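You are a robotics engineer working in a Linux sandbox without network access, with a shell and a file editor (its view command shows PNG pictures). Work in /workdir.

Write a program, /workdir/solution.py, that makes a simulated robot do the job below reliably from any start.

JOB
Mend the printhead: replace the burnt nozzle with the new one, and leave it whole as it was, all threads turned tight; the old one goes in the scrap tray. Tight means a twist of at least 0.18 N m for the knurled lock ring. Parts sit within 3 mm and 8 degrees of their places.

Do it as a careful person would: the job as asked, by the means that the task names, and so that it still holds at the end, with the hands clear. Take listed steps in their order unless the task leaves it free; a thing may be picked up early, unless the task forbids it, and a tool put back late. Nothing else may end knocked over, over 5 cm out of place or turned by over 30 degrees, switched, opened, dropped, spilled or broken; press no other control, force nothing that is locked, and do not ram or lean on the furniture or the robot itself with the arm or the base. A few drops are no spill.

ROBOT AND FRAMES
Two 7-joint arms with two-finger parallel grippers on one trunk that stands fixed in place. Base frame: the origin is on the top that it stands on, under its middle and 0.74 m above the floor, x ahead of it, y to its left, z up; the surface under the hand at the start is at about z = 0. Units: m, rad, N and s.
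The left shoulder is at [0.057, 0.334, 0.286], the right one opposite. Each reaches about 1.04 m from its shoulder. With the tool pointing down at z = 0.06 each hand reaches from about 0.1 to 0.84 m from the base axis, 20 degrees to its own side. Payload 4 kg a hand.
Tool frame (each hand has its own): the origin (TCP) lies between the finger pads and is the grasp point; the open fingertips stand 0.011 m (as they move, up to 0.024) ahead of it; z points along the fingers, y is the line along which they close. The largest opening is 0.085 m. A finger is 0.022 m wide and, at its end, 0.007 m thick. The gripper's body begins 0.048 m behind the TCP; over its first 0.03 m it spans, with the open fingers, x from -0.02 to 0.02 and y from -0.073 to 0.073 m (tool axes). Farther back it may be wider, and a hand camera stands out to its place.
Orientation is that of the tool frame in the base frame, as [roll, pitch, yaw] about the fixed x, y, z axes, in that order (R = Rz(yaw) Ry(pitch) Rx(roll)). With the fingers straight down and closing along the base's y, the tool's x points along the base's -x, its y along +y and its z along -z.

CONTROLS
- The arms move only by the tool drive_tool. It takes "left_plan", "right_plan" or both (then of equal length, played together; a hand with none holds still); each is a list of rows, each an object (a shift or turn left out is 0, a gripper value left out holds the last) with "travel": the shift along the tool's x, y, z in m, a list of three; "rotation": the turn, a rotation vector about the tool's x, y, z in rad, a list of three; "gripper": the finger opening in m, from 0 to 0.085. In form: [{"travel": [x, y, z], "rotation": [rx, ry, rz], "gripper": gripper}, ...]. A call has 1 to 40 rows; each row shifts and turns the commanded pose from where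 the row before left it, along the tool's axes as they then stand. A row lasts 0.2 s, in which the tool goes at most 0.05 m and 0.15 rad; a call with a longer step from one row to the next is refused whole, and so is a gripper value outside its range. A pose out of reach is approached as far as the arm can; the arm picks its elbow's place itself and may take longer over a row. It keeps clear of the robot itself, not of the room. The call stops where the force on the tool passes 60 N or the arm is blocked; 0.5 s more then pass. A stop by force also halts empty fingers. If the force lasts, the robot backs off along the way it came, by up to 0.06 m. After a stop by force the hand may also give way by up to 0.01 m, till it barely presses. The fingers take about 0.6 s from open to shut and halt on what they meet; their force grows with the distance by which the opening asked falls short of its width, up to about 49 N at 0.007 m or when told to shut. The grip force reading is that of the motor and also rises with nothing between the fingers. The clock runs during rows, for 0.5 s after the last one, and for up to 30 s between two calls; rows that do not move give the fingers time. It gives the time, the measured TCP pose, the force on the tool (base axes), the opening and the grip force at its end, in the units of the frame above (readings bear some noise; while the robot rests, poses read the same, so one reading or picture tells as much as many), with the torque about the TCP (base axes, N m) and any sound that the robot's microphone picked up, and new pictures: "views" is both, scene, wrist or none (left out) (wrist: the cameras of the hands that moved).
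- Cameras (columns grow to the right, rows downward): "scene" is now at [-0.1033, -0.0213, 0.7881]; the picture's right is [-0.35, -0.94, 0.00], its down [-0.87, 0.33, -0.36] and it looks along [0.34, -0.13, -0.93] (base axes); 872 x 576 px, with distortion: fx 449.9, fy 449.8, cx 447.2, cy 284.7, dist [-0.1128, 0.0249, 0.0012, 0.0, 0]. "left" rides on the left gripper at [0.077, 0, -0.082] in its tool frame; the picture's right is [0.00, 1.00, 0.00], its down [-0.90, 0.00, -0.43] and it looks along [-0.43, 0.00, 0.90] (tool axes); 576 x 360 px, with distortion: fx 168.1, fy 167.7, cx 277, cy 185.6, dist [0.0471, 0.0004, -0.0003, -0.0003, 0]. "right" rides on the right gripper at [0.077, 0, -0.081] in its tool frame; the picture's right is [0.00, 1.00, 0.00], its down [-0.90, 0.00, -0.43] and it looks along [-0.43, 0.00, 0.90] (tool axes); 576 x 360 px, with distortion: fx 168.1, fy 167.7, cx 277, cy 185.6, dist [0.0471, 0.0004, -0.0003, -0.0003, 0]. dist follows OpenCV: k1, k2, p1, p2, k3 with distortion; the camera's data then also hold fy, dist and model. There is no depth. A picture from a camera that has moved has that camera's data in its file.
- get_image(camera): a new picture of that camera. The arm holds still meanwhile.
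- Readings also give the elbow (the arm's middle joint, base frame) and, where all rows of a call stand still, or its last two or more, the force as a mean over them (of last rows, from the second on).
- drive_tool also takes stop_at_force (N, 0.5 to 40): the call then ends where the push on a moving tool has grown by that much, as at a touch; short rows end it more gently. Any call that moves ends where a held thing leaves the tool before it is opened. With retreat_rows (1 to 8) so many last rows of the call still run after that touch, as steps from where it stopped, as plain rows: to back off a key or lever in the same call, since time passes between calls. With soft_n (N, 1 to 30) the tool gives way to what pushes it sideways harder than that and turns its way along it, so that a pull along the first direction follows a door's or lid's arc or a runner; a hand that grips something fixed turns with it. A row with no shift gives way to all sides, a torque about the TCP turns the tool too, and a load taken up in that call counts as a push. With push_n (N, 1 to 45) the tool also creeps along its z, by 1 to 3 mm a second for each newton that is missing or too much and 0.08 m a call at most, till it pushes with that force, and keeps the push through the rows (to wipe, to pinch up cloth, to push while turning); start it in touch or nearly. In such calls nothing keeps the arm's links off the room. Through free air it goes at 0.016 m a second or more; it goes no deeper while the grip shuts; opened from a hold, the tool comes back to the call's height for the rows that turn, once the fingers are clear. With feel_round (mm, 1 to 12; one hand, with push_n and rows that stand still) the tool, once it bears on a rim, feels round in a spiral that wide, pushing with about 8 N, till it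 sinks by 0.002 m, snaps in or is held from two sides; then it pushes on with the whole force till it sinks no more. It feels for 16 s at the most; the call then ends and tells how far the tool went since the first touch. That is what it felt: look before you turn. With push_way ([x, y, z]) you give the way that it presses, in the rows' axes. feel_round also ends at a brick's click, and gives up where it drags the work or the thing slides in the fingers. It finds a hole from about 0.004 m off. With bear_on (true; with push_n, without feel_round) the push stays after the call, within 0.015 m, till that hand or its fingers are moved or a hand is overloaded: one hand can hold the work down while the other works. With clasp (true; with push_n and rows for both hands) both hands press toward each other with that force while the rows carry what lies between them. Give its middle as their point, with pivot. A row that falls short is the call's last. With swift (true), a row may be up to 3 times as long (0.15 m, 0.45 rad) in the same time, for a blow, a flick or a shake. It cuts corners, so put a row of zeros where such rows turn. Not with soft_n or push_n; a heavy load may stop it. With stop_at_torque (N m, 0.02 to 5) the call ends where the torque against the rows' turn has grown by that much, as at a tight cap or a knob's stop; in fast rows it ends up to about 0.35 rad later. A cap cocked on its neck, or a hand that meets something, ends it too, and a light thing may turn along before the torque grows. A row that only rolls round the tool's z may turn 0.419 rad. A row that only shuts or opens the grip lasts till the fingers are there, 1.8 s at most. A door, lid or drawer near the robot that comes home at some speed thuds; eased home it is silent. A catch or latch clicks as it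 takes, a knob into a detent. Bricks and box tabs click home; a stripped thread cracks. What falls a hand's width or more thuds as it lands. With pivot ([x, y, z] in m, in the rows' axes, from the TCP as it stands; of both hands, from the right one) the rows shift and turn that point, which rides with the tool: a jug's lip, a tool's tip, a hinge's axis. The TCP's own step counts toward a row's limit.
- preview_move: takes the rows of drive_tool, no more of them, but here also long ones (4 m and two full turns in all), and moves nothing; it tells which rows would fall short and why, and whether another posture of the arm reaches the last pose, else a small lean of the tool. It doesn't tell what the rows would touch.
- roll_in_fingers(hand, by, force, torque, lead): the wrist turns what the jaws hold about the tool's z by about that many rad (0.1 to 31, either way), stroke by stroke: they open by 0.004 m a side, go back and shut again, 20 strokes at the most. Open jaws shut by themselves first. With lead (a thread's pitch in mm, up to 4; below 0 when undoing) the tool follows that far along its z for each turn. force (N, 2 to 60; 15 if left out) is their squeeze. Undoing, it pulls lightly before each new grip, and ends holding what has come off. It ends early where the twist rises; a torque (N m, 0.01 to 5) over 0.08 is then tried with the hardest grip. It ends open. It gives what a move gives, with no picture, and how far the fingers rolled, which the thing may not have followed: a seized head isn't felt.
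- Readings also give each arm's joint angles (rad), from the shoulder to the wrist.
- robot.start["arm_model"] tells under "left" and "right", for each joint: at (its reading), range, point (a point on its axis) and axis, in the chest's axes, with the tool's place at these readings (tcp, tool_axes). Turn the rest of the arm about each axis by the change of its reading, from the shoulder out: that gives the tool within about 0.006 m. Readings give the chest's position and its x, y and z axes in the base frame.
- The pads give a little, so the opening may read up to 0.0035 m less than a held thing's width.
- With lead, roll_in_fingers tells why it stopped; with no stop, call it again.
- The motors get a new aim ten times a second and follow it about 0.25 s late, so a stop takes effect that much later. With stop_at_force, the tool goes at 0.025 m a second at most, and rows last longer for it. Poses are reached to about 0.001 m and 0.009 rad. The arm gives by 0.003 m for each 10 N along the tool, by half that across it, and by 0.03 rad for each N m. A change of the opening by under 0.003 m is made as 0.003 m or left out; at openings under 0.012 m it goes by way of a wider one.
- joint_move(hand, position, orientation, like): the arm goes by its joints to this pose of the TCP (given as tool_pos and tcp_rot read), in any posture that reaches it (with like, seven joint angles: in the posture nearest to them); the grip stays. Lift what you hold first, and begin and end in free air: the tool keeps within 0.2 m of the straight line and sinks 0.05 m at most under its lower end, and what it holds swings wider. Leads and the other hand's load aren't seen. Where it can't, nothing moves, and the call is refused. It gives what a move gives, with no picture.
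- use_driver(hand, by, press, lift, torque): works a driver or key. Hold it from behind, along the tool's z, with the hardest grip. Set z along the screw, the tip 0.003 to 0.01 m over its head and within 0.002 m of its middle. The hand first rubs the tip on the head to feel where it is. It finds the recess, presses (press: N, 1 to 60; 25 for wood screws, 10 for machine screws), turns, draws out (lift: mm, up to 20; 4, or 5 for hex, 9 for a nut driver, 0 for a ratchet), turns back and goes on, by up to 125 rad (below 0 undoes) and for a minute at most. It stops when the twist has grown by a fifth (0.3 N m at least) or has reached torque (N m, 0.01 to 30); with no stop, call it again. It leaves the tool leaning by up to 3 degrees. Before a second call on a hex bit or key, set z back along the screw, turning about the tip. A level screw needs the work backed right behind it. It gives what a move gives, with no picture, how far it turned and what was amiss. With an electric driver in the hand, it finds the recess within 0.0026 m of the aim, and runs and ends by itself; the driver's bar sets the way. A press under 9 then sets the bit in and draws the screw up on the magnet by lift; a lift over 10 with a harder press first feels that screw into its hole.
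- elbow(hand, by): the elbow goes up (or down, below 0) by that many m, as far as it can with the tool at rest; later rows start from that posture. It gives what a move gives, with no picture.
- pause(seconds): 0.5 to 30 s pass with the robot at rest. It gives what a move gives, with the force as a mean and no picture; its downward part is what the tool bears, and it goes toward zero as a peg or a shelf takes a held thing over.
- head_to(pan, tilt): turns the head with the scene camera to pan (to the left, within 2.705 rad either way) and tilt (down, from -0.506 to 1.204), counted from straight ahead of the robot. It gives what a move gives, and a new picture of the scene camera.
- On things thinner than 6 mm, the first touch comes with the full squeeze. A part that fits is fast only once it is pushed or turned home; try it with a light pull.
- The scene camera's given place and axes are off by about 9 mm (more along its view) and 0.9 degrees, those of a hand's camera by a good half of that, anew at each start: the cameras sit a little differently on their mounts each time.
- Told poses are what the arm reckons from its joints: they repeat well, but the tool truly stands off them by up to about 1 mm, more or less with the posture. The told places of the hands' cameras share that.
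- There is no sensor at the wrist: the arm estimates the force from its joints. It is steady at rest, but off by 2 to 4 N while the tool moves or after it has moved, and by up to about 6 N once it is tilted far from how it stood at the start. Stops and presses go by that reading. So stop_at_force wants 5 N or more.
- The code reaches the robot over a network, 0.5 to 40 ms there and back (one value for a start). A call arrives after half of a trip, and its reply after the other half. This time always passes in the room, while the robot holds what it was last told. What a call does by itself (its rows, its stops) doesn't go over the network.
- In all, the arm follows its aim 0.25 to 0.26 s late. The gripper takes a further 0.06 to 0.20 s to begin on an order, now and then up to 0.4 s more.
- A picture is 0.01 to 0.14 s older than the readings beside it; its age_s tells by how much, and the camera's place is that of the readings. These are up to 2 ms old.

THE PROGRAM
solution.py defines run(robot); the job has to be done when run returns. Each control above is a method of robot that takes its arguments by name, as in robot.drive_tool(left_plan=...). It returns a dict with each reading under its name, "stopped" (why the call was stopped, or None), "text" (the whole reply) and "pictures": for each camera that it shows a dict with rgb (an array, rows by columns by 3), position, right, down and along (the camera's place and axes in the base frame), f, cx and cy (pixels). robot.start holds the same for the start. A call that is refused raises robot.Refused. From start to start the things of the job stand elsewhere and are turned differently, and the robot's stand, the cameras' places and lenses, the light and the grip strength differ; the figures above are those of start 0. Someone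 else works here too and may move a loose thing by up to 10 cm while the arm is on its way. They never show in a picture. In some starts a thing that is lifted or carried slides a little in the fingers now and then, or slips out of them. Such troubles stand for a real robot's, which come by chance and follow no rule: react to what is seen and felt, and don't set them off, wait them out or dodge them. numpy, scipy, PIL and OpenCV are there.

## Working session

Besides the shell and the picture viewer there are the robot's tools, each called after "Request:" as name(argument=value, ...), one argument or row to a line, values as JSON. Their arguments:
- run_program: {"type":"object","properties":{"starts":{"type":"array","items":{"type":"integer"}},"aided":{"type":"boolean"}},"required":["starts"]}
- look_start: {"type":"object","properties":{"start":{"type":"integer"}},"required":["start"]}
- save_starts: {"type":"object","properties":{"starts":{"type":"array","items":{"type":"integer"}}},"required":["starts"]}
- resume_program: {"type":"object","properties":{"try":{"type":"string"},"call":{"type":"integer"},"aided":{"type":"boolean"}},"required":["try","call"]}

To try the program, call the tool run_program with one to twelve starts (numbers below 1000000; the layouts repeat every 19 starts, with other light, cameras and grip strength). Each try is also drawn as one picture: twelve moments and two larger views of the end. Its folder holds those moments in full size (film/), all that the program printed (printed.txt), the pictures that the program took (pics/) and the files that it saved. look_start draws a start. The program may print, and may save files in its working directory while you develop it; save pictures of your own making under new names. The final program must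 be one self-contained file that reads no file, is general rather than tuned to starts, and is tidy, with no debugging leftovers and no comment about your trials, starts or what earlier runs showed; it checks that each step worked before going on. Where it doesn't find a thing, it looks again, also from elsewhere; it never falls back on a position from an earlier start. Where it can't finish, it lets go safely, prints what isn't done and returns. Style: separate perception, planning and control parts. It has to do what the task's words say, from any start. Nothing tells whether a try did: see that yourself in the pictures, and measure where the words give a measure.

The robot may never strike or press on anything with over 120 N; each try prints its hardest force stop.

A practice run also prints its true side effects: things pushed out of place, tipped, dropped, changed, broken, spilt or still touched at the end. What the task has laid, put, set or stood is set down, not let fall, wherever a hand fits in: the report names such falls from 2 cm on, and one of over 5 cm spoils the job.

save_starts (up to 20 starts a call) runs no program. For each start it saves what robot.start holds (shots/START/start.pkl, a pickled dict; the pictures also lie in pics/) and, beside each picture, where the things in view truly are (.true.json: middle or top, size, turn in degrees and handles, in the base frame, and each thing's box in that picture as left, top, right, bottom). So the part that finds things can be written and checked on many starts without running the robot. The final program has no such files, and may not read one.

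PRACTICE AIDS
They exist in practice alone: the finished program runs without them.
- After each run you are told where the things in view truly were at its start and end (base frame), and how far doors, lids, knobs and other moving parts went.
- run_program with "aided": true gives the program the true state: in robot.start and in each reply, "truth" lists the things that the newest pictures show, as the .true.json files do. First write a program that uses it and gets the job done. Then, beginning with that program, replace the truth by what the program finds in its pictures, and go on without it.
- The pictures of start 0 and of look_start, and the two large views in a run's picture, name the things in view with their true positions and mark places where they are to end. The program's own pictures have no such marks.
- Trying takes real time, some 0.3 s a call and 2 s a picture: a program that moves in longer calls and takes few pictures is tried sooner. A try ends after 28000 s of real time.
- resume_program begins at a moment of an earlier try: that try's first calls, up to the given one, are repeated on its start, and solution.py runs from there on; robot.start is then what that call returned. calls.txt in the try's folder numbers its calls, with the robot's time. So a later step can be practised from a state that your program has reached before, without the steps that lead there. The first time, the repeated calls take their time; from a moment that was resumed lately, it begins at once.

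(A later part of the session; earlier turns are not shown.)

```bash
cd /workdir && cat src/20_perception.py
```

```text
# ============================================================================
# Perception
# ============================================================================


def ramp(values, zero, one):
    return np.clip((values - zero) / (one - zero), 0, 1)


def disc(size):
    return cv2.getStructuringElement(cv2.MORPH_ELLIPSE, (size, size))


@dataclass
class Camera:
    """A pinhole camera. Its pose's axes are the picture's right, its down and the view."""
    pose: Pose
    focal: np.ndarray
    centre: np.ndarray

    def project(self, points):
        local = (points - self.pose.p) @ self.pose.R
        return local[..., :2] / np.maximum(local[..., 2:], 0.005) * self.focal + self.centre

    def onto_level(self, pixels, height):
        flat = (np.asarray(pixels) - self.centre) / self.focal
        rays = np.concatenate([flat, np.ones_like(flat[..., :1])], -1) @ self.pose.R.T
        return self.pose.p + rays * (height - self.pose.p[2]) / np.minimum(rays[..., 2:], -1e-3)

    def remounted(self, correction):
        return Camera(self.pose @ correction, self.focal, self.centre)


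class Picture:
    """An undistorted picture, and how far each of its pixels is of each colour.

    Colours are taken against that of the table, which removes the light's cast and strength."""

    def __init__(self, data):
        axes = np.stack([data["right"], data["down"], data["along"]], 1)
        self.camera = Camera(Pose(np.array(data["position"]), Rotation.from_matrix(axes).as_matrix()),
                             vec(data["f"], data.get("fy", data["f"])), vec(data["cx"], data["cy"]))
        (fx, fy), (cx, cy) = self.camera.focal, self.camera.centre
        matrix = np.array([[fx, 0, cx], [0, fy, cy], [0, 0, 1]])
        rgb = np.asarray(data["rgb"], np.float32)
        self.size = rgb.shape[1::-1]
        maps = cv2.initUndistortRectifyMap(matrix, np.array(data.get("dist", np.zeros(5))), None, matrix,
                                           self.size, cv2.CV_32FC1)
        table = self._table_colour(rgb)
        self.lit = table is not None
        rgb = cv2.GaussianBlur(cv2.remap(rgb, *maps, cv2.INTER_LINEAR), (0, 0), 0.5)
        self._classify((rgb + 4) / ((table if self.lit else 255) + 4))

    @staticmethod
    def _table_colour(rgb):
        pixels = rgb[::4, ::4].reshape(-1, 3)
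        r, g, b = pixels.T
        wooden = (r > 30) & (r < 252) & (g > 0.66 * r) & (g < 1.08 * r) & (b > 0.42 * g) & (b < 0.84 * g)
        return np.median(pixels[wooden], 0) if wooden.mean() > 0.03 else None

    def _classify(self, rgb):
        redness, yellowness = np.log(rgb[..., 0] / rgb[..., 1]), np.log(rgb[..., 1] / rgb[..., 2])
        self.brightness, self.yellowness = rgb.max(-1), yellowness
        seen = ramp(self.brightness, 0.12, 0.22)
        plain = ramp(np.abs(redness), 0.4, 0.2)
        wood = seen * ramp(np.abs(redness), 0.3, 0.15) * ramp(yellowness, -0.3, -0.18) * ramp(yellowness, 0.5, 0.2)
        grey = plain * ramp(yellowness, -0.18, -0.3) * ramp(yellowness, -0.65, -0.5)
        dark = ramp(self.brightness, 0.5, 0.33) * ramp(np.abs(redness), 0.6, 0.4)
        brown = dark * ramp(cv2.GaussianBlur(redness, (0, 0), 1.0), 0.04, 0.12)
        self.hidden = self._reaching_the_border(dark - brown > 0.4)
        brown = cv2.morphologyEx(brown * ramp(yellowness, 1.6, 1.0), cv2.MORPH_OPEN, np.ones((3, 3)))
        gold = seen * ramp(yellowness, 0.2, 0.5) * ramp(redness, 0.6, 0.42) * ramp(redness, -0.3, -0.15)
        gleam = ramp(cv2.morphologyEx(self.brightness, cv2.MORPH_TOPHAT, disc(9)), 0.12, 0.3)
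        gold = np.maximum(gold, cv2.dilate(gold, disc(9)) * gleam * ramp(self.brightness, 1.05, 1.25))
        gold = cv2.morphologyEx(gold, cv2.MORPH_CLOSE, disc(5))
        self.colours = {
            "wood": np.minimum(wood, 1 - np.maximum(gold, dark)),
            "grey": grey * ramp(self.brightness, 0.4, 0.6),
            "brown": brown,
            "gold": gold,
            "orange": seen * ramp(redness - 0.25 * yellowness.clip(-0.4, 1), 0.15, 0.4) * ramp(redness, 1.3, 1.0),
            "red": seen * ramp(redness, 0.2, 0.55) * ramp(yellowness - 0.2 * redness, 0.2, -0.05),
            "teal": seen * ramp(redness, -0.3, -0.6) * ramp(yellowness, -0.6, -0.48),
            "blue": seen * ramp(redness, -0.22, -0.4) * ramp(yellowness, -0.48, -0.62),
        }

    @staticmethod
    def _reaching_the_border(mask):
        """The gripper, which hides what is behind it, is dark and reaches the picture's border."""
        labels = cv2.connectedComponents(mask.astype(np.uint8))[1]
        border = np.unique(np.r_[labels[0], labels[-1], labels[:, 0], labels[:, -1]])
        return cv2.dilate(np.isin(labels, border[border > 0]).astype(np.uint8), np.ones((3, 3))) > 0

    def without(self, colour, clouds):
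        """The picture with a colour blanked out where these sets of points show."""
        blank = np.zeros(self.hidden.shape, np.uint8)
        for points in clouds:
            points = points[(points - self.camera.pose.p) @ self.camera.pose.axis > 0.01]
            if len(points) > 2:
                cv2.fillConvexPoly(blank, cv2.convexHull(self.camera.project(points).astype(np.int32)), 1)
        picture = copy.copy(self)
        picture.colours = {**self.colours, colour: self.colours[colour] * (1 - blank)}
        picture.hidden = self.hidden | (blank > 0) & (self.colours[colour] > 0.2)
        return picture

    def sample(self, layer, points):
        """A layer's values where the points show; zero outside the picture."""
        pixels = self.camera.project(points).astype(np.float32)
        return cv2.remap(np.asarray(layer, np.float32), pixels.reshape(len(pixels), -1, 2).clip(-9, 9999), None,
                         cv2.INTER_LINEAR).reshape(pixels.shape[:-1])


# ---- Outlines ---------------------------------------------------------------

def coverage(outlines, pixels, softness):
    """How far each pixel lies within the convex hulls of these sets of picture points."""
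    depth = np.full(len(pixels), -np.inf)
    for outline in outlines:
        hull = outline[cv2.convexHull(outline.astype(np.float32), returnPoints=False)[:, 0]]
        inward = unit((np.roll(hull, -1, 0) - hull)[:, ::-1] * (-1, 1))
        depth = np.maximum(depth, (pixels @ inward.T - (hull * inward).sum(1)).min(1))
    return 0.5 + 0.5 * np.tanh(depth / (2 * softness))


class Patch:
    """The pixels of one picture round the place where a thing is thought to be."""

    def __init__(self, picture, thing, centre, margin):
        self.camera, self.hulls = picture.camera, thing.hulls()
        spread = np.linalg.norm(np.vstack(self.hulls) - thing.middle, axis=1).max() + margin
        corners = self.camera.project(centre + circle(1.1 * spread, 0, 12) @ self.camera.pose.R.T)
        low, high = np.clip([corners.min(0), corners.max(0)], 0, picture.size).astype(int)
        self.stride = max(1, int((high - low).max()) // 45)
        window = np.s_[low[1]:high[1]:self.stride, low[0]:high[0]:self.stride]
        self.pixels = np.mgrid[window][::-1].reshape(2, -1).T.astype(float)
        self.shown = picture.colours[thing.colour][window].ravel()
        telling = (self.shown + picture.colours["wood"][window].ravel()).clip(0.3, 1)
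        self.weights = telling * np.maximum(~picture.hidden[window].ravel(), self.shown)

    def drawn(self, pose):
        outlines = [self.camera.project(pose.apply(hull)) for hull in self.hulls]
        return coverage(outlines, self.pixels, 0.45 * self.stride)

    def misfit(self, pose):
        return self.weights * (self.drawn(pose) - self.shown)

    def overlap(self, pose):
        drawn = self.drawn(pose)
        return vec(self.weights @ np.minimum(drawn, self.shown), self.weights @ np.maximum(drawn, self.shown),
                   drawn.sum())


@dataclass
class Sighting:
    pose: Pose
    agreement: float     # the share of outline and colour that coincide


SLIDE = np.eye(6)[:2]
SLIDE_AND_TURN = np.eye(6)[[0, 1, 5]]
ANY_WAY = np.eye(6)


def fit_outline(thing, pictures, guess, freedoms, margin=0.008):
    """Move the thing's outline onto its colour. Freedoms are rows of (shift, turn) in base axes."""
    centre = guess.apply(thing.middle)
    patches = [patch for patch in (Patch(p, thing, centre, margin) for p in pictures) if len(patch.pixels)]
    if not patches:
        return Sighting(guess, 0.0)

    def moved(amounts):
        motion = amounts @ freedoms
        R = turn(motion[3:] * 0.05) @ guess.R
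        return Pose(centre + motion[:3] * 0.001 - R @ thing.middle, R)

    def misfit(amounts):
        return np.concatenate([*(patch.misfit(moved(amounts)) for patch in patches), 0.05 * amounts])

    def slopes(amounts):
        here = misfit(amounts)
        return np.stack([(misfit(amounts + step) - here) / 0.05 for step in 0.05 * np.eye(len(amounts))], 1)

    pose = moved(least_squares(misfit, np.zeros(len(freedoms)), slopes, x_scale=2.0, ftol=1e-4, max_nfev=25).x)
    both, either, drawn = sum(patch.overlap(pose) for patch in patches)
    return Sighting(pose, both / max(either, 0.5 * drawn, 1e-6))


def best_of(sightings):
    return max(sightings, key=lambda sighting: sighting.agreement)


def blobs(picture, thing):
    """The middles of patches of the thing's colour and size, likeliest first."""
    mask = (picture.colours[thing.colour] > 0.5).astype(np.uint8)
    _, _, stats, centres = cv2.connectedComponentsWithStats(mask)
    camera, points, found = picture.camera, np.vstack(thing.hulls()) - thing.middle, []
    for area, pixel in zip(stats[1:, cv2.CC_STAT_AREA], centres[1:]):
        if area >= 6:
            outline = camera.project(camera.onto_level(pixel, thing.middle[2]) + points).astype(np.float32)
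            size = area / max(cv2.contourArea(cv2.convexHull(outline)), 1e-3)
            if 0.15 < size < 7:
                found.append((abs(math.log(size)), pixel))
    return [pixel for _, pixel in sorted(found, key=lambda entry: entry[0])]


def triangulate(cameras, pixels):
    rays = [unit(camera.onto_level(pixel, -1.0) - camera.pose.p) for camera, pixel in zip(cameras, pixels)]
    across = [np.eye(3) - np.outer(ray, ray) for ray in rays]
    return np.linalg.lstsq(sum(across), sum(a @ camera.pose.p for a, camera in zip(across, cameras)), rcond=None)[0]


def meeting_points(part, pictures, near):
    """The points that show the part's colour in several pictures: first those seen in all, and near a place."""
    seen = [(picture.camera, pixel) for picture in pictures for pixel in blobs(picture, part)[:5]]
    found = []
    for (one, first), (other, second) in itertools.combinations(seen, 2):
        point = triangulate((one, other), (first, second))
        support = [camera for camera, pixel in seen if norm(camera.project(point) - pixel) < 7]
        if one is not other and len(support) > 1 and -0.01 < point[2] < 0.15:
            found.append((norm(point - near) - 0.1 * len(support), point))
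    points = []
    for _, point in sorted(found, key=lambda entry: entry[0]):
        if all(norm(point - other) > 0.015 for other in points):
            points.append(point)
    return points


def looks_like_top(part, picture, face):
    """Above zero if this end of a hollow part is its top, and below if it is its dark, wide mouth."""
    if part is DUCT:
        return 1 if find_marks(picture, face) else -1
    hole, mouth = part.bores
    within, rim = (picture.sample(picture.brightness, face.apply(circle(radius, 0, 48)))
                   for radius in ((hole + mouth) / 2, (mouth + part.radius) / 2))
    log('      end', round(within.mean() / (rim.mean() + 1e-3), 2))  #DBG
    return within.mean() / (rim.mean() + 1e-3) - 0.88


def right_way_round(part, pictures, pose):
    """Above zero if the part's ends are as the pose has them, and below if they are the other way round."""
    evidence = 0.0
    for picture, (end, sign) in itertools.product(pictures, ((pose, -1), (pose @ part.reversal, 1))):
        if part.bores:
            facing = unit(end.p - picture.camera.pose.p) @ end.axis
            log('      facing', sign, round(facing, 2)) if facing > 0.2 else 0  #DBG
            evidence += sign * facing * looks_like_top(part, picture, end) if facing > 0.2 else 0
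        else:
            # A nozzle's steel stem is less yellow than what it lies on.
            stem = end.apply(np.linspace(0.003, 0.013, 8)[:, None] * UP)
            evidence += sign * picture.sample(picture.yellowness, stem).mean()
    return evidence


def find_pose(part, pictures, place):
    """The part's pose, however it stands or lies, with its middle near a place."""
    turns = [np.eye(3)] + [about_z(k * np.pi / 6) @ about_y(part.lying_tilt) for k in range(12)]
    upright, *lying = [Pose(place - R @ part.middle, R) for R in turns]
    patches = [Patch(picture, part, place, 0.004) for picture in pictures]
    lying.sort(key=lambda pose: sum((patch.misfit(pose) ** 2).sum() for patch in patches))
    free = best_of(fit_outline(part, pictures, guess, ANY_WAY) for guess in [upright] + lying[:3])
    if free.pose.tilt > 0.75 * np.pi or free.pose.tilt > np.pi / 4 and right_way_round(part, pictures, free.pose) < 0:
        free = fit_outline(part, pictures, free.pose @ part.reversal, ANY_WAY)
    middle, axis = free.pose.apply(part.middle), free.pose.axis
    heading = math.atan2(axis[1], axis[0])
    standing = free.pose.tilt < np.pi / 4
    rest = fit_outline(part, pictures, part.resting(middle, None if standing else heading),
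                       SLIDE if standing else SLIDE_AND_TURN)
    log('   pose', part.name, 'free', np.round(middle, 4), round(math.degrees(free.pose.tilt), 1), round(free.agreement, 3), 'rest', np.round(rest.pose.apply(part.middle), 4), round(rest.agreement, 3))  #DBG
    near = norm(rest.pose.apply(part.middle) - middle) < 0.0035 and angle_between(rest.pose.axis, axis) < 0.3
    if near and rest.agreement > free.agreement - 0.1:
        found = rest
    else:
        found = Sighting(Pose(free.pose.p, about_z(heading) @ about_y(free.pose.tilt)), free.agreement)
    if standing and part.bores and right_way_round(part, pictures, found.pose) < 0:
        found.pose = found.pose @ part.reversal
    return found


# ---- Fixtures ---------------------------------------------------------------

def probe_scores(fixture, pictures, places, yaw):
    """How well the pictures show the fixture at each place (0 to 1)."""
    scores = []
    for colour, probes in fixture.probes:
        points = places[:, None] + probes @ about_z(yaw).T
        shown = sum(p.sample(p.colours[colour], points).mean(1) for p in pictures)
        in_view = sum(p.sample(~p.hidden, points).mean(1) for p in pictures)
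        scores.append(shown / np.maximum(in_view, 0.6))
    return np.prod(scores, 0) ** (1 / len(scores))


def grid(centre, reach, step):
    offsets = np.arange(-reach, reach + step / 2, step)
    return np.array([(centre[0] + x, centre[1] + y, 0) for x in offsets for y in offsets])


def find_by_probes(fixture, pictures, around, reach):
    places, yaws = grid(around, reach, 0.011), np.arange(*fixture.yaws, 0.09)
    scores = np.array([probe_scores(fixture, pictures, places, yaw) for yaw in yaws])
    yaw, place = np.unravel_index(scores.argmax(), scores.shape)
    places, yaws = grid(places[place], 0.016, 0.002), yaws[yaw] + np.linspace(-0.12, 0.12, 17)
    scores = np.array([probe_scores(fixture, pictures, places, yaw) for yaw in yaws])
    weights = np.maximum(scores - 0.93 * scores.max(), 0) + 1e-12
    pose = Pose(np.average(places, 0, weights.sum(0)), about_z(np.average(yaws, 0, weights.sum(1))))
    return Sighting(pose, scores.max())


def find_by_outline(fixture, pictures, around, reach):
    places = [picture.camera.onto_level(pixel, fixture.middle[2]) - fixture.middle
              for picture in pictures for pixel in blobs(picture, fixture)[:2]]
    places = np.array([place for place in places if np.abs(place - around)[:2].max() < reach] or [around])
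    place = places[np.linalg.norm(places - places[:, None], axis=2).sum(1).argmin()]
    return best_of(fit_outline(fixture, pictures, Pose(place, about_z(yaw)), SLIDE_AND_TURN, 0.015)
                   for yaw in (0.0, np.pi / 3, -np.pi / 3))


def find_fixture(fixture, pictures, around, reach):
    """The fixture's pose within reach of a place, or None."""
    sighting = (find_by_probes if fixture.probes else find_by_outline)(fixture, pictures, around, reach)
    log('   fixture', fixture.name, len(pictures), round(sighting.agreement, 2), np.round(sighting.pose.p[:2], 3))  #DBG
    return sighting.pose if sighting.agreement > 0.6 else None


# ---- The duct's marks, and the hands' cameras -------------------------------

def find_marks(picture, face):
    """The pose of the wheel of dark marks on the duct's top, in a plane and near its origin, or None."""
    wheel = np.vstack([circle(radius, 0, 6 * DUCT_MARKS) for radius in (0.0135, 0.015, 0.0165)])
    wave = np.exp(1j * DUCT_MARKS * np.arctan2(wheel[:, 1], wheel[:, 0])) / len(wheel)
    darkness, middle = -np.log(picture.brightness + 0.1), np.zeros(3)
    for reach, step in ((0.006, 0.0006), (0.0006, 0.00005)):
        places = grid(middle, reach, step)
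        response = picture.sample(darkness, face.apply(places[:, None] + wheel)) @ wave
        best = np.abs(response).argmax()
        middle = places[best]
    log('      wheel', round(abs(response[best]), 3))  #DBG
    if abs(response[best]) < 0.07:
        return None
    return face @ Pose(middle, about_z(np.angle(response[best]) / DUCT_MARKS))


def with_duct_turn(picture, pose, known, marks_turn):
    """The upright duct's pose with its turn: that which its marks allow and lies nearest to the last known."""
    last = math.atan2(known.R[1, 0], known.R[0, 0])
    marks = find_marks(picture, Pose(pose.apply(UP * DUCT.length)))
    seen = turn_vector(marks.R @ marks_turn.T)[2] if marks else last
    log('   marks', bool(marks), round(math.degrees(last), 1), round(math.degrees(wrap((seen - last) * DUCT_MARKS) / DUCT_MARKS), 1))  #DBG
    return Pose(pose.p, about_z(last + wrap((seen - last) * DUCT_MARKS) / DUCT_MARKS))


def calibrate(cameras, pixels, around):
    """From told cameras and the pixels of the duct's top: their true mount, the printhead's axis and the error."""
    def mount(x):
        return Pose(x[:3] * 0.004, turn(x[3:6] * 0.007))

    def errors(x):
        places = [camera.remounted(mount(x)).onto_level(pixel, DUCT_TOP) for camera, pixel in zip(cameras, pixels)]
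        return np.r_[x[:6], (np.array(places) - around)[:, :2].ravel() * 1000 - np.tile(x[6:], len(places))]

    weights = np.r_[np.ones(6), np.full(2 * len(cameras), 3.0)]
    x = least_squares(lambda x: weights * errors(x), np.zeros(8)).x
    return mount(x), vec(*(around[:2] + x[6:] / 1000), 0), np.abs(errors(x)[6:]).max() / 1000
```

```bash
cd /workdir && cat src/30_planning.py
```

```text
# ============================================================================
# Planning
# ============================================================================

TABLE = block(Pose(np.zeros(3)), (-2, -2, -1), (2, 2, 0))
MAST = [Cylinder(Pose(vec(0, 0, 0)), 0.047, 0.06),
        block(Pose(np.zeros(3)), (-0.12, -0.028, 0.06), (0.073, 0.028, 0.11)),
        Cylinder(Pose(vec(-0.042, 0, 0.1)), 0.024, 0.8)]


LENS = vec(0.077, 0, -0.082)
HEADROOM = 0.052         # the hand travels over any loose part, also one that is not where it was seen
APPROACH = 0.04          # the last stretch to a grasp is this long and straight
PLAY = 0.02              # by this much the open fingers are wider than the part between them


def tips_ahead(opening):
    """How far the fingertips stand ahead of the TCP at this opening."""
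    link = 0.05715
    return 0.024 - link + math.sqrt(link ** 2 - (opening / 2 - 0.0062) ** 2)


def hand_spheres(opening):
    """Spheres (x, y, z, radius in the tool frame) that fill fingers, gripper and camera."""
    tip, half = tips_ahead(opening), opening / 2
    spheres = []
    for side in (-1, 1):
        for back, x in itertools.product((0.0035, 0.011, 0.019, 0.027), (-0.0075, 0.0, 0.0075)):
            spheres.append((x, side * (half + 0.0035), tip - back, 0.0037))
        for x in (-0.01, 0.01):
            spheres.append((x, side * (half + 0.0035), tip - 0.001, 0.0014))
        for x in (-0.004, 0.004):
            spheres.append((x, side * (half + 0.007), tip - 0.022, 0.007))
        spheres.append((0, side * (half + 0.010), tip - 0.036, 0.013))
        spheres.append((0, side * (half + 0.014), tip - 0.052, 0.017))
        spheres.append((0, side * (half / 2 + 0.031), -0.066, 0.021))
        spheres.append((0, side * (half / 4 + 0.042), -0.088, 0.021))
        spheres.append((0.058, side * 0.024, -0.175, 0.025))
    spheres += [(0, 0, z, 0.045) for z in (-0.105, -0.14, -0.18, -0.22, -0.265, -0.31)]
    spheres += [(0.08, 0, -0.092, 0.023), (0.055, 0, -0.11, 0.02)]
    return np.array(spheres)


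def clearance(centres, radii, obstacles):
    """The least gap between spheres (..., n, 3) and obstacles, for each set of spheres."""
    gap = np.full(centres.shape[:-2], np.inf)
    for obstacle in obstacles:
        gap = np.minimum(gap, (obstacle.distance(centres) - radii).min(-1))
    return gap


@dataclass
class Spheres:
    centres: np.ndarray
    radii: np.ndarray

    def distance(self, points):
        apart = np.linalg.norm(points[..., None, :] - self.centres, axis=-1)
        return (apart - self.radii).min(-1)


class ArmModel:
    """Kinematics of one arm. Plans use the posture in which the elbow is highest."""

    MARGINS = vec(0.05, 0.15, 0.1, 0.06, 0.7, 0.08, 0.3)
    LEAST_BENDS = vec(0.4, 0.3)      # of elbow and wrist

    def __init__(self, model, chest):
        self.model, self.chest = model, np.array(chest)
        tool, joints, axes = self.forward(np.zeros(7))
        self.signs = np.sign(axes.sum(1))
        self.low, self.high = np.sort(np.array(model["range"]).T * self.signs, 0) + [self.MARGINS, -self.MARGINS]
        self.low[[3, 5]] = self.LEAST_BENDS
        self.shoulder = vec(*joints[0, :2], joints[1, 2])
        self.upper, self.fore, self.wrist = np.diff([*joints[[1, 3, 5], 2], tool.p[2]])
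        self.tool_at_zero = tool.R
        self.pillar = Cylinder(Pose(self.shoulder * (1, 1, 0)), 0.055, self.shoulder[2] + 0.05)
        self.rest = self.outward(self.shoulder + vec(0.32, 0.06 * np.sign(self.shoulder[1]), 0.04))

    def forward(self, angles):
        """The tool's pose, and a point and the axis of each joint."""
        frame, joints, axes = Pose(self.chest), [], []
        for angle, at, point, axis in zip(angles, *(self.model[k] for k in ("at", "point", "axis"))):
            point, axis = np.array(point), unit(np.array(axis))
            joints.append(frame.apply(point))
            axes.append(frame.R @ axis)
            R = turn(axis * (angle - at))
            frame = frame @ Pose(point - R @ point, R)
        tool = frame @ Pose(np.array(self.model["tcp"]), np.array(self.model["tool_axes"]).T)
        return tool, np.array(joints), np.array(axes)

    def solve(self, poses):
        """For many poses: the joint angles (about z and y in turn), elbows, wrists, and whether it is in reach."""
        orientations = np.array([pose.R for pose in poses])
        wrists = np.array([pose.p for pose in poses]) - self.wrist * orientations[:, :, 2]
        line = wrists - self.shoulder
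        span = np.linalg.norm(line, axis=1, keepdims=True)
        ahead = (self.upper ** 2 - self.fore ** 2 + span ** 2) / (2 * span)
        aside = np.sqrt(np.maximum(self.upper ** 2 - ahead ** 2, 1e-6))
        line = line / span
        elbows = self.shoulder + ahead * line + aside * unit(UP - line[:, 2:] * line)
        upper, fore = unit(elbows - self.shoulder), unit(wrists - elbows)
        hinge = unit(np.cross(upper, fore))
        heading = np.arctan2(-hinge[:, 0], hinge[:, 1])
        raised = np.arctan2(upper[:, 0] * np.cos(heading) + upper[:, 1] * np.sin(heading), upper[:, 2])
        bend = np.arccos(np.clip((upper * fore).sum(1), -1, 1))
        m = np.stack([np.cross(hinge, fore), hinge, fore], 1) @ orientations @ self.tool_at_zero.T
        angles = np.stack([heading, raised, 0 * bend, bend, np.arctan2(m[:, 1, 2], m[:, 0, 2]),
                           np.arccos(np.clip(m[:, 2, 2], -1, 1)), np.arctan2(m[:, 2, 1], -m[:, 2, 0])], 1)
        return angles, elbows, wrists, ((angles > self.low) & (angles < self.high)).all(1)

    def poses(self, angles):
        """The tool's poses at joint angles such as solve gives."""
        upper = Rotation.from_euler("ZY", angles[:, :2])
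        fore = upper * Rotation.from_rotvec(angles[:, 3:4] * (0, 1, 0))
        hand = fore * Rotation.from_euler("ZYZ", angles[:, 4:])
        places = self.shoulder + self.upper * upper.apply(UP) + self.fore * fore.apply(UP) + self.wrist * hand.apply(UP)
        return [Pose(p, R @ self.tool_at_zero) for p, R in zip(places, hand.as_matrix())]

    def posture(self, pose):
        """The joints' readings at a pose."""
        return self.solve([pose])[0][0] * self.signs

    def twist(self, pose):
        return -self.solve([pose])[0][0, 6]

    def link_spheres(self, elbows, wrists):
        steps = np.linspace(0, 1, 6)[None, 1:, None]
        upper = self.shoulder + steps * (elbows - self.shoulder)[:, None]
        fore = elbows[:, None] + steps * (wrists - elbows)[:, None]
        return np.concatenate([upper, fore], 1), np.full(10, 0.052)

    def resting_bodies(self):
        """The arm at rest, as obstacles for the other one."""
        _, elbows, wrists, _ = self.solve([self.rest])
        links, radii = self.link_spheres(elbows, wrists)
        hand = hand_spheres(0.085)
        hand = np.vstack([hand[hand[:, 3] > 0.015], (0, 0, -0.01, 0.04)])
        return [self.pillar, Spheres(np.vstack([links[0], self.rest.apply(hand[:, :3])]), np.r_[radii, hand[:, 3]] + 0.01)]

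    def outward(self, position, twist=0.0):
        """Fingers down with the last joint at `twist` from the middle of its range."""
        line = position - self.shoulder
        return hand_pose(position, math.atan2(line[1], line[0]) + np.pi + twist)


class Planner:
    """Finds clear poses and paths for one arm among the given obstacles."""

    DETOURS = ((0, 0), (-0.1, 0), (0.1, -0.35), (-0.2, 0.2))

    def __init__(self, arm, obstacles, opening, load=None, shunned=()):
        self.arm, self.obstacles, self.shunned = arm, obstacles, shunned
        self.spheres = hand_spheres(opening)
        if load is not None:
            self.spheres = np.vstack([self.spheres, load])

    def gaps(self, poses):
        """The gap that hand and arm leave at each pose."""
        _, elbows, wrists, _ = self.arm.solve(poses)
        hand = np.array([pose.apply(self.spheres[:, :3]) for pose in poses])
        return np.minimum(clearance(hand, self.spheres[:, 3], self.obstacles + [self.arm.pillar]),
                          clearance(*self.arm.link_spheres(elbows, wrists), self.obstacles))

    def room(self, poses):
        """The same, but -1 at poses out of reach."""
        in_reach, room = self.arm.solve(poses)[3], np.full(len(poses), -1.0)
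        if in_reach.any():
            room[in_reach] = self.gaps(list(itertools.compress(poses, in_reach)))
        return room

    def mishaps(self, pose):
        """How often a pose like this one has led to trouble."""
        return sum(norm(pose.p - bad.p) < 0.05 and np.trace(pose.R.T @ bad.R) > 2.6 for bad in self.shunned)

    def path(self, start, goal, margin=0.015):
        """The lowest clear way: up, across by the joints, and down. None if there is none."""
        if self.room([goal])[0] < -0.002:
            return None
        ends = self.gaps([start, goal])
        floor = HEADROOM - min((self.spheres[:, :3] @ end.R[2] - self.spheres[:, 3]).min() for end in (start, goal))
        lowest = 0.0 if norm((goal.p - start.p)[:2]) < 0.03 else floor
        best, best_gap = None, 0.0
        for height, detour in itertools.product((lowest, floor + 0.04, 0.16, 0.2, 0.25, 0.31), self.DETOURS):
            first, last = self._raised(start, height), self._raised(goal, height)
            poses = straight(start, first, 0.02) + self._across(first, last, detour) + straight(last, goal, 0.02)
            places, gaps = np.array([pose.p for pose in poses]), self.gaps(poses)
            wanted = [gap + 0.2 * np.linalg.norm(places - end.p, axis=1) for gap, end in zip(ends, (start, goal))]
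            if not self.arm.solve(poses)[3][1:].all() and any(detour):
                continue
            if (gaps > np.minimum(np.minimum(*wanted), margin) - 0.002).all():
                return poses
            if gaps.min() > best_gap:
                best, best_gap = poses, gaps.min()
        return best

    def _raised(self, pose, height):
        """The pose brought up to a height, or as near to it as the arm can."""
        way = [pose] + straight(pose, pose.shifted(UP * max(height - pose.p[2], 0)), 0.01)
        return way[np.cumprod(self.arm.solve(way)[3][1:]).sum()]

    def _across(self, first, last, detour):
        """Poses from one to the other by the joints. The detour bends shoulder and elbow on the way."""
        here, there = self.arm.solve([first, last])[0]
        bump = vec(0, detour[0], 0, detour[1], 0, -sum(detour), 0)
        count = 1 + int(max((norm(last.p - first.p) + norm(bump)) / 0.022, np.abs(there - here).max() / 0.11))
        steps = np.linspace(0, 1, count + 1)[1:-1, None]
        between = self.arm.poses(here + steps * (there - here) + np.sin(np.pi * steps) * bump) if count > 1 else []
        return between + [last]


def straight(start, goal, step, turn_step=0.12):
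    """Poses on the straight line after start, up to goal."""
    shift, rotation = goal.p - start.p, turn_vector(start.R.T @ goal.R)
    count = math.ceil(max(norm(shift) / step, norm(rotation) / turn_step) - 1e-6)
    return [Pose(start.p + shift * k / count, start.R @ turn(rotation * k / count)) for k in range(1, count + 1)]


def load_spheres(part, hold):
    """Spheres that outline a held part, in the tool frame."""
    points = np.vstack([circle(radius, z, 8) for z in np.linspace(0.002, part.length - 0.002, 3)
                        for radius in (0.0, part.radius - 0.002)])
    return np.c_[hold.apply(np.unique(points, axis=0)), np.full(27, 0.002)]


def viewpoints(planner, target, count, ahead=0.055, margin=0.012):
    """Clear hand poses from which the camera sees the target from directions far apart."""
    slants = [np.zeros(3)] + [slant * side for slant in (0.35, 0.7) for side in circle(1, 0, 8)]
    turns = [turn(slant) @ about_z(k * np.pi / 8) @ FINGERS_DOWN for slant in slants for k in range(16)]
    poses = [Pose(target - R @ vec(-0.005, 0, ahead), R) for R in turns]
    lenses = np.array([pose.apply(LENS) for pose in poses])
    sights = target + np.linspace(0.2, 0.9, 12)[:, None] * (lenses - target)[:, None]
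    usable = (planner.room(poses) > margin) & (clearance(sights, 0.0, planner.obstacles) > 0.004)
    poses = [pose for pose, good in zip(poses, usable) if good]
    directions = unit(lenses[usable] - target)
    worth = -2 * np.maximum(directions[:, 2] - 0.9, 0)
    worth -= [0.8 * angle_between(pose.axis, -UP) + planner.mishaps(pose) for pose in poses]
    chosen, apart = [], np.array([0.1 * abs(planner.arm.twist(pose)) + 1 for pose in poses])
    while poses and len(chosen) < count:
        index = (apart + worth - 9 * (apart < 0.25)).argmax()
        if apart[index] < 0.25:
            break
        chosen.append(poses[index])
        apart = np.minimum(apart, np.linalg.norm(directions - directions[index], axis=1))
    return sorted(chosen, key=planner.arm.twist)


def grasps(part):
    """(cost, the tool's pose in the part's frame): the pads lie along the axis and lean in their own plane."""
    ahead = tips_ahead(part.width)
    pad = np.array([(x, 0, ahead - back) for x in np.linspace(-0.011, 0.011, 23) for back in np.linspace(0, 0.036, 37)])
    flange = math.sqrt(part.radius ** 2 - (part.width / 2) ** 2) or part.radius
    low, high = next((z0, z1) for z0, r0, z1, _ in part.profile if 2 * r0 == part.width)
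    gripped = np.arange(low, high, 0.0005)[:, None] * UP
    for lean in np.radians((0, 15, -15, 30, -30, 45, -45, 60, -60, 80, -80, 90, -90)):
        R = FINGERS_DOWN @ about_y(lean)
        for aside in np.arange(-0.010, 0.0101, 0.002) if lean else (0.0,):
            grasp = Pose(vec(aside, 0, 0) - (ahead - 0.008) * R[:, 2], R)
            points = grasp.apply(pad)
            grasp = grasp.shifted(UP * (part.reach - points[np.abs(points[:, 0]) <= flange, 2].min()))
            x, _, z = grasp.inverse().apply(gripped).T
            contact = 0.0005 * np.sum((np.abs(x) < 0.0095) & (z < ahead - 0.0015))
            if contact >= 0.005:
                cost = abs(lean) + 60 * max(0.012 - contact, 0) + 10 * abs(aside)
                yield cost, grasp
                if part.bores:
                    yield cost, part.reversal @ grasp


def spins(pose, count=24):
    return [pose.spun(k * 2 * np.pi / count) for k in range(count)]


def pose_costs(planner, poses, ways_out):
    """How awkward each working pose is, with its way out; infinite where it can't be taken."""
    costs = np.full(len(poses), np.inf)
    level = [k for k, pose in enumerate(poses) if abs(pose.R[2, 1]) < 0.25]
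    if level:
        at = planner.room([poses[k] for k in level])
        out = planner.room([poses[k].shifted(ways_out[k]) for k in level])
        for k, near, far in zip(level, at, out):
            if min(near, far) > 0:
                twist = planner.arm.twist(poses[k])
                costs[k] = (0.06 * abs(twist) + 30 * max(0.01 - near, 0) + 20 * max(0.02 - far, 0)
                            + 0.3 * planner.mishaps(poses[k]))
    return costs


def choose_goal(planner, hold, goals):
    """(cost, goal): the easiest of the poses in which a part that is held so may be put down."""
    costs = pose_costs(planner, [goal @ hold.inverse() for goal in goals], [0.05 * UP] * len(goals))
    return min(zip(costs, goals), key=lambda entry: entry[0], default=(np.inf, None))


def choose_grasp(planner, part, pose, goals):
    """(cost, the tool's pose in the part's frame) that serves both to take the part and to put it at a goal."""
    best = (np.inf, None)
    for base, grasp in sorted(grasps(part), key=lambda entry: entry[0]):
        if base >= best[0]:
            break
        choices = [spun @ grasp for spun in spins(Pose(np.zeros(3)))]
        tools = [pose @ choice for choice in choices]
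        costs = base + pose_costs(planner, tools, [-APPROACH * tool.axis for tool in tools])
        for k in [k for k in costs.argsort() if costs[k] < best[0]][:None if len(goals) < 12 else 1]:
            best = min(best, (costs[k] + choose_goal(planner, choices[k].inverse(), goals)[0], choices[k]),
                       key=lambda entry: entry[0])
    return best


def slanting_ways(planner, place):
    """The headings along which the hand can lean over a place from both ends."""
    headings = np.arange(16) * np.pi / 8
    room = planner.room([hand_pose(place + 0.035 * UP, yaw, lean) for yaw in headings for lean in (-0.8, 0.8)])
    clear = room.reshape(16, 2).min(1) > 0.004
    return headings[clear | np.roll(clear, 8)]


def settled_hold(tool, part, pose):
    """A part's pose in the tool frame once the pads have brought it into their middle plane."""
    hold = tool.inverse() @ pose
    R = turn(swing(hold.axis, hold.axis * (1, 0, 1))) @ hold.R
    return Pose(hold.apply(part.middle) * (1, 0, 1) - R @ part.middle, R)


class Bench:
    """What is known of the things on the table."""

    def __init__(self):
        self.fixtures, self.parts = {}, {}
        self.overview = None    # a picture that shows where the table is bare

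    def obstacles(self, but=None):
        bodies = [body for fixture, pose in self.fixtures.items() for body in fixture.bodies(pose)]
        return MAST + bodies + [part.body(pose) for part, pose in self.parts.items() if part is not but]

    def seat(self, part):
        return Pose(self.fixtures[PRINTHEAD].p + UP * part.seat)

    def is_mounted(self, pose):
        """Whether a part in this pose is on the printhead's axis."""
        return norm((pose.p - self.fixtures[PRINTHEAD].p)[:2]) < 0.006 and pose.tilt < 0.3

    def is_in_tray(self, part, pose):
        ends = self.fixtures[TRAY].inverse().apply(pose.apply([(0, 0, 0), (0, 0, part.length)]))
        return (np.abs(ends[:, :2]) < np.array(TRAY.size[:2]) / 2).all() and ends[:, 2].min() < 0.015

    def tray_goals(self):
        """Poses in which a nozzle is let go: well leant over, with its foot on the tray's floor."""
        floor = self.fixtures[TRAY].p + 0.006 * UP
        turns = [about_z(k * np.pi / 8) @ about_y(0.85) for k in range(16)]
        return [pose for R in turns for pose in spins(Pose(floor - 0.022 * unit(R[:, 2] * (1, 1, 0)), R))]

    def spots(self, part):
        """Free places on the table near the printhead, the best first."""
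        head = self.fixtures[PRINTHEAD].p
        places = np.array([place for place in grid(head, 0.24, 0.02) if place[0] > 0.1])
        columns = places[:, None] + np.array([0.01, 0.06, 0.11])[:, None] * UP
        room = clearance(columns, part.radius, self.obstacles(part))
        from_new = np.linalg.norm(places - self.parts[NEW].p, axis=1) if part is not NEW and NEW in self.parts else 1.0
        bare = self.overview.sample(self.overview.colours["wood"], places[:, None] + circle(0.035, 0, 12)).mean(1)
        worth = (4 * np.minimum(room, 0.06) + np.minimum(from_new, 0.2) + 0.2 * bare
                 - np.linalg.norm(places - head, axis=1))
        return [places[k] for k in (-worth).argsort() if room[k] > 0.03 and bare[k] > 0.5]

    def without_lookalikes(self, picture, part):
        """The picture without the part's colour on other things that have it too."""
        fixtures = (LEAFLET, TRAY) if part is NEW else (LEAFLET,)
        clouds = [fixture.points(self.fixtures[fixture]) for fixture in fixtures if fixture in self.fixtures]
        if part is BURNT:
            clouds += [pose.apply(np.vstack(other.hulls())) for other, pose in self.parts.items() if other is not part]
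        return picture.without(part.colour, clouds)

    def surface_over(self, place, but):
        """The lowest point over a place that lies within no obstacle."""
        column = place + np.arange(0, 0.15, 0.005)[:, None] * UP
        return column[(clearance(column[:, None], 0.0, self.obstacles(but)) > 0).argmax()]
```

```bash
cd /workdir && cat src/40_control.py src/60_job.py
```

```text
# ============================================================================
# Control
# ============================================================================


class Rig:
    """The robot, with its newest readings."""

    def __init__(self, robot):
        self.robot, self.readings = robot, robot.start
        self.sounds = []
        self.hands = {name: Hand(self, name) for name in HANDS}

    def call(self, control, **arguments):
        try:
            reply = getattr(self.robot, control)(**arguments)
        except self.robot.Refused as refusal:
            raise Trouble(f"{control} was refused: {refusal}") from refusal
        if "left_tool_pos" in reply:
            self.readings = reply
        self.sounds += [line for line in reply["text"].splitlines() if line.startswith("heard")]
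        return reply

    def look(self, pan):
        return Picture(self.call("head_to", pan=pan, tilt=1.2)["pictures"]["scene"])

    def other(self, hand):
        return next(h for h in self.hands.values() if h is not hand)


class Hand:
    """One arm with its gripper. `aim` is the pose that it was last told."""

    def __init__(self, rig, name):
        self.rig, self.name = rig, name
        self.arm = ArmModel(rig.readings["arm_model"][name], rig.readings["chest position"])
        self.aim = self.pose
        self.mount = Pose(np.zeros(3))

    def look(self):
        picture = Picture(self.rig.call("get_image", camera=self.name)["pictures"][self.name])
        picture.camera = picture.camera.remounted(self.mount)
        return picture

    def _reading(self, key):
        return self.rig.readings[f"{self.name}_{key}"]

    @property
    def pose(self):
        return Pose(np.array(self._reading("tool_pos")),
                    Rotation.from_euler("xyz", self._reading("tcp_rot")).as_matrix())

    @property
    def force(self):
        return np.array(self._reading("contact_force"))

    @property
    def opening(self):
        return self._reading("grip_width")

    @property
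    def angles(self):
        return np.array(self._reading("joint angles"))

    @property
    def twist(self):
        return self.arm.twist(self.aim)

    @property
    def at_rest(self):
        return norm(self.pose.p - self.arm.rest.p) < 0.01

    def _rows(self, poses, step):
        rows, here = [], self.aim
        for pose in poses:
            for there in straight(here, pose, step, 0.14):
                rows.append(({"travel": (here.R.T @ (there.p - here.p)).tolist(),
                              "rotation": turn_vector(here.R.T @ there.R).tolist()}, there))
                here = there
        return rows

    def _drive(self, rows, **options):
        return self.rig.call("drive_tool", **{f"{self.name}_plan": rows}, **options)

    def follow(self, poses, step=0.04, **options):
        """Drive through the poses. Returns why the move ended early, or None."""
        rows = self._rows(poses, step)
        for first in range(0, len(rows), 40):
            batch = rows[first:first + 40]
            reply = self._drive([row for row, _ in batch], **options)
            short = "out of reach" in reply["text"]
            if reply["stopped"] or short:
                self.aim = self.pose
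                return reply["stopped"] or "out of reach"
            self.aim = batch[-1][1]
        return None

    def move(self, poses, step=0.04):
        """Drive through free air."""
        stopped = self.follow(poses, step)
        if stopped:
            raise Trouble(f"the {self.name} hand did not get there: {stopped}")

    def settle(self, goal):
        """Go to a pose nearby, taking out on the way what the arm falls short of its aim."""
        if norm(goal.p - self.aim.p) > 0.008:
            self.move([goal.shifted(0.004 * unit(self.aim.p - goal.p))], 0.015)
        self.aim = Pose(self.pose.p, self.aim.R)
        self.move([goal], 0.004)

    def withdraw(self, distance):
        """Go straight back with empty fingers, which may still be taken for holding something."""
        goal = self.aim.shifted(-distance * self.aim.axis)
        if self.follow([goal], 0.015):
            self.follow([goal], 0.015)

    def feel(self, shift, force=6.0, step=0.004):
        """Shift till something is touched. Returns whether it was."""
        stopped = self.follow([self.aim.shifted(shift)], step, stop_at_force=force)
        if stopped == "out of reach":
            raise Trouble(f"the {self.name} hand is at the end of its reach")
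        return stopped is not None

    def press(self, direction, force, rows=5, **options):
        """Push with a steady force from where the tool is."""
        way = (self.pose.R.T @ direction).tolist()
        reply = self._drive([{}] * rows, push_n=force, push_way=way, **options)
        self.aim = self.pose
        return reply

    def jump(self, goal):
        """Go by the joints to the pose, in the posture that the plans use."""
        self.rig.call("joint_move", hand=self.name, position=goal.p.tolist(),
                      orientation=Rotation.from_matrix(goal.R).as_euler("xyz").tolist(),
                      like=self.arm.posture(goal).tolist())
        self.aim = goal if norm(self.pose.p - goal.p) < 0.003 else self.pose

    def raise_elbow(self):
        elbow = self.arm.solve([self.pose])[1][0]
        if norm(elbow - np.array(self._reading("elbow"))) > 0.06:
            self.rig.call("elbow", hand=self.name, by=0.3)

    def set_opening(self, opening):
        if abs(opening - self.opening) > 0.003:
            self._drive([{"gripper": float(np.clip(opening, 0.0, 0.085))}])

    def roll(self, angle, **options):
        """Turn what is between the fingers. Returns the robot's report."""
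        reply = self.rig.call("roll_in_fingers", hand=self.name, by=angle, **options)
        self.aim = self.pose
        return reply


# ============================================================================
# The job
# ============================================================================

PITCH = 1.0              # of the lock ring's thread, mm
THREAD = 0.003           # the ring comes off this far above its seat
TORQUE = 0.4             # N m, well over what counts as tight
ATTEMPTS = 5


class Job(Handler):
    """The steps. Each sets out from what is known of the parts, so that it can be tried again."""

    def is_on(self, part):
        """Whether the part is on the printhead. The burnt nozzle hardly shows there, and is felt for instead."""
        if not self.was_on(part) or part in self.unsure and part is not BURNT:
            self.locate(part)
        return self.was_on(part)

    def was_on(self, part):
        return part in self.bench.parts and self.bench.is_mounted(self.bench.parts[part])

    def seat_goals(self, part, hand):
        return spins(self.seat(part, hand), 1 if part is DUCT else 24)

    def find_new_nozzle(self):
        self.locate(NEW)

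    def take_duct_off(self):
        if self.is_on(DUCT):
            self.take(DUCT, lambda hand: self.spot_goals(hand, DUCT))
            self.set_aside()

    def ring_tool(self, hand, twist):
        return hand.arm.outward(self.seat(RING, hand).p + UP * (THREAD + RING.reach + tips_ahead(RING.width)), twist)

    def turning_hand(self):
        """The hand that can roll freely over the printhead; the farther shoulder leaves its arm more room."""
        able = [hand for hand in self.hands if self.grasp_planner(hand, RING).room(
            [self.ring_tool(hand, twist) for twist in np.linspace(-2.4, 2.4, 17)]).min() > 0.002]
        if not able:
            raise Trouble(f"no hand has room to turn the {RING.name}")
        return max(able, key=lambda hand: norm((hand.arm.shoulder - self.axes[hand])[:2]))

    def turn_ring(self, hand, angle, **options):
        """Roll the ring till the robot tells of a stop. Returns that stop and how far the fingers rolled."""
        first = self.ring_tool(hand, math.copysign(2.0, angle))
        self.reach_round(hand, RING, first)
        rolled = 0.0
        for _ in range(9):
            reply = hand.roll(angle, lead=math.copysign(PITCH, angle), **options)
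            rolled += abs(reply["fingers rolled"])
            if reply["stopped"]:
                return reply["stopped"], rolled
            if hand.opening < RING.width:
                raise Trouble(f"the fingers are not on the {RING.name}")
            hand.move([self.ring_tool(hand, twist) for twist in np.linspace(hand.twist, math.copysign(2.0, angle), 9)])
            hand.settle(first)
        raise Trouble(f"the {RING.name} turns without end")

    def take_ring_off(self):
        if self.is_on(RING):
            hand = self.turning_hand()
            stop, _ = self.turn_ring(hand, -4.0, force=30)
            load = Load(hand, RING, Pose(vec(0, 0, RING.reach + tips_ahead(RING.width)), FINGERS_DOWN))
            if "come off" not in stop or not load.held:
                raise Trouble(f"the {RING.name} didn't come off: {stop}")
            self.lift(load, RING.depth - THREAD)
            self.set_aside()

    def scrap_burnt_nozzle(self):
        if not self.is_on(BURNT) and self.bench.is_in_tray(BURNT, self.bench.parts[BURNT]):
            return
        self.take(BURNT, lambda hand: self.bench.tray_goals())
        hand = self.load.hand
        for _ in range(3):
            goal, tray = self.hover(self.bench.tray_goals(), 0.035), self.bench.fixtures[TRAY]
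            self.note_fixtures([hand.look()], [TRAY])
            if norm(self.bench.fixtures[TRAY].p - tray.p) < 0.008:
                break
        if self.lower(goal, 0.03) > 0.008:
            raise Trouble(f"the {BURNT.name} met something over the {TRAY.name}")
        self.let_go()
        if not self.bench.is_in_tray(BURNT, self.locate(BURNT)):
            raise Trouble(f"the {BURNT.name} doesn't lie in the {TRAY.name}")

    def put_on(self, part, slack):
        """Take the part and lower it onto the printhead, to within `slack` of its seat."""
        if part.bores:
            self.stand_up(part)
        self.take(part, lambda hand: self.seat_goals(part, hand))
        hand = self.load.hand
        goal = self.hover(self.seat_goals(part, hand), part.depth + 0.008)
        if self.lower(goal, part.depth) > slack:
            hand.press(-UP, 10, feel_round=4)
            self.check_held()
            log('FELT', np.round((self.load.pose.p - goal.p) * 1000, 1))  #DBG
            if self.load.pose.p[2] - goal.p[2] > slack:
                raise Trouble(f"the {part.name} doesn't go down to its seat")
        self.let_go()
        self.unsure.discard(part)
        hand.look()  #DBG

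    def put_new_nozzle_in(self):
        if not self.is_on(NEW):
            self.put_on(NEW, 0.005)

    def screw_ring_on(self):
        if not self.is_on(RING):
            self.put_on(RING, THREAD + 0.003)
        hand = self.turning_hand()
        stop, rolled = self.turn_ring(hand, 4.0, force=15, torque=TORQUE)
        hand.withdraw(APPROACH)
        hand.look()  #DBG
        log('TIGHT', stop, rolled)  #DBG
        if "torque asked for" not in stop:
            raise Trouble(f"the {RING.name} isn't tight: {stop}")
        self.bench.parts[RING] = self.bench.seat(RING)
        self.unsure.discard(RING)

    def put_duct_on(self):
        self.rig.sounds.clear()
        if not self.is_on(DUCT):
            self.put_on(DUCT, 0.005)
        hand = self.turning_hand()
        touch = hand.arm.outward(self.axes[hand] + UP * (DUCT_TOP + tips_ahead(0.024)))
        self.travel(hand, touch.shifted(0.025 * UP))
        hand.set_opening(0.024)
        hand.settle(touch.shifted(0.008 * UP))
        hand.feel(-0.012 * UP, 8, 0.003)
        hand.press(-UP, 45, rows=8)
        hand.withdraw(APPROACH)
        hand.look()  #DBG
        if not any("snap" in sound for sound in self.rig.sounds):
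            raise Trouble(f"the {DUCT.name} didn't snap home")

    def clear_hands(self):
        for hand in self.hands:
            self.park(hand)

    def attempt(self, step):
        """Do a step, setting things right and trying again after each trouble."""
        for tries in range(ATTEMPTS):
            try:
                if tries:
                    self.recover()
                return step()
            except Trouble as trouble:
                print(f"Trouble: {trouble}.")
                log('TROUBLE', trouble)  #DBG
                if self.attempted:
                    self.shunned.append(self.attempted)
        raise Trouble("it failed too often")


def run(robot):
    job = Job(robot)
    steps = [("find the printhead", job.survey),
             ("find the new nozzle", job.find_new_nozzle),
             ("take the fan duct off", job.take_duct_off),
             ("unscrew the lock ring", job.take_ring_off),
             ("put the burnt nozzle in the scrap tray", job.scrap_burnt_nozzle),
             ("put the new nozzle in", job.put_new_nozzle_in),
             ("screw the lock ring tight", job.screw_ring_on),
             ("press the fan duct home", job.put_duct_on),
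             ("take the hands clear", job.clear_hands)]
    for index, (_, step) in enumerate(steps):
        log('STEP', _)  #DBG
        try:
            job.attempt(step)
        except Trouble:
            print("Not done: " + "; ".join(name for name, _ in steps[index:]) + ".")
            return
    print("Done.")
```

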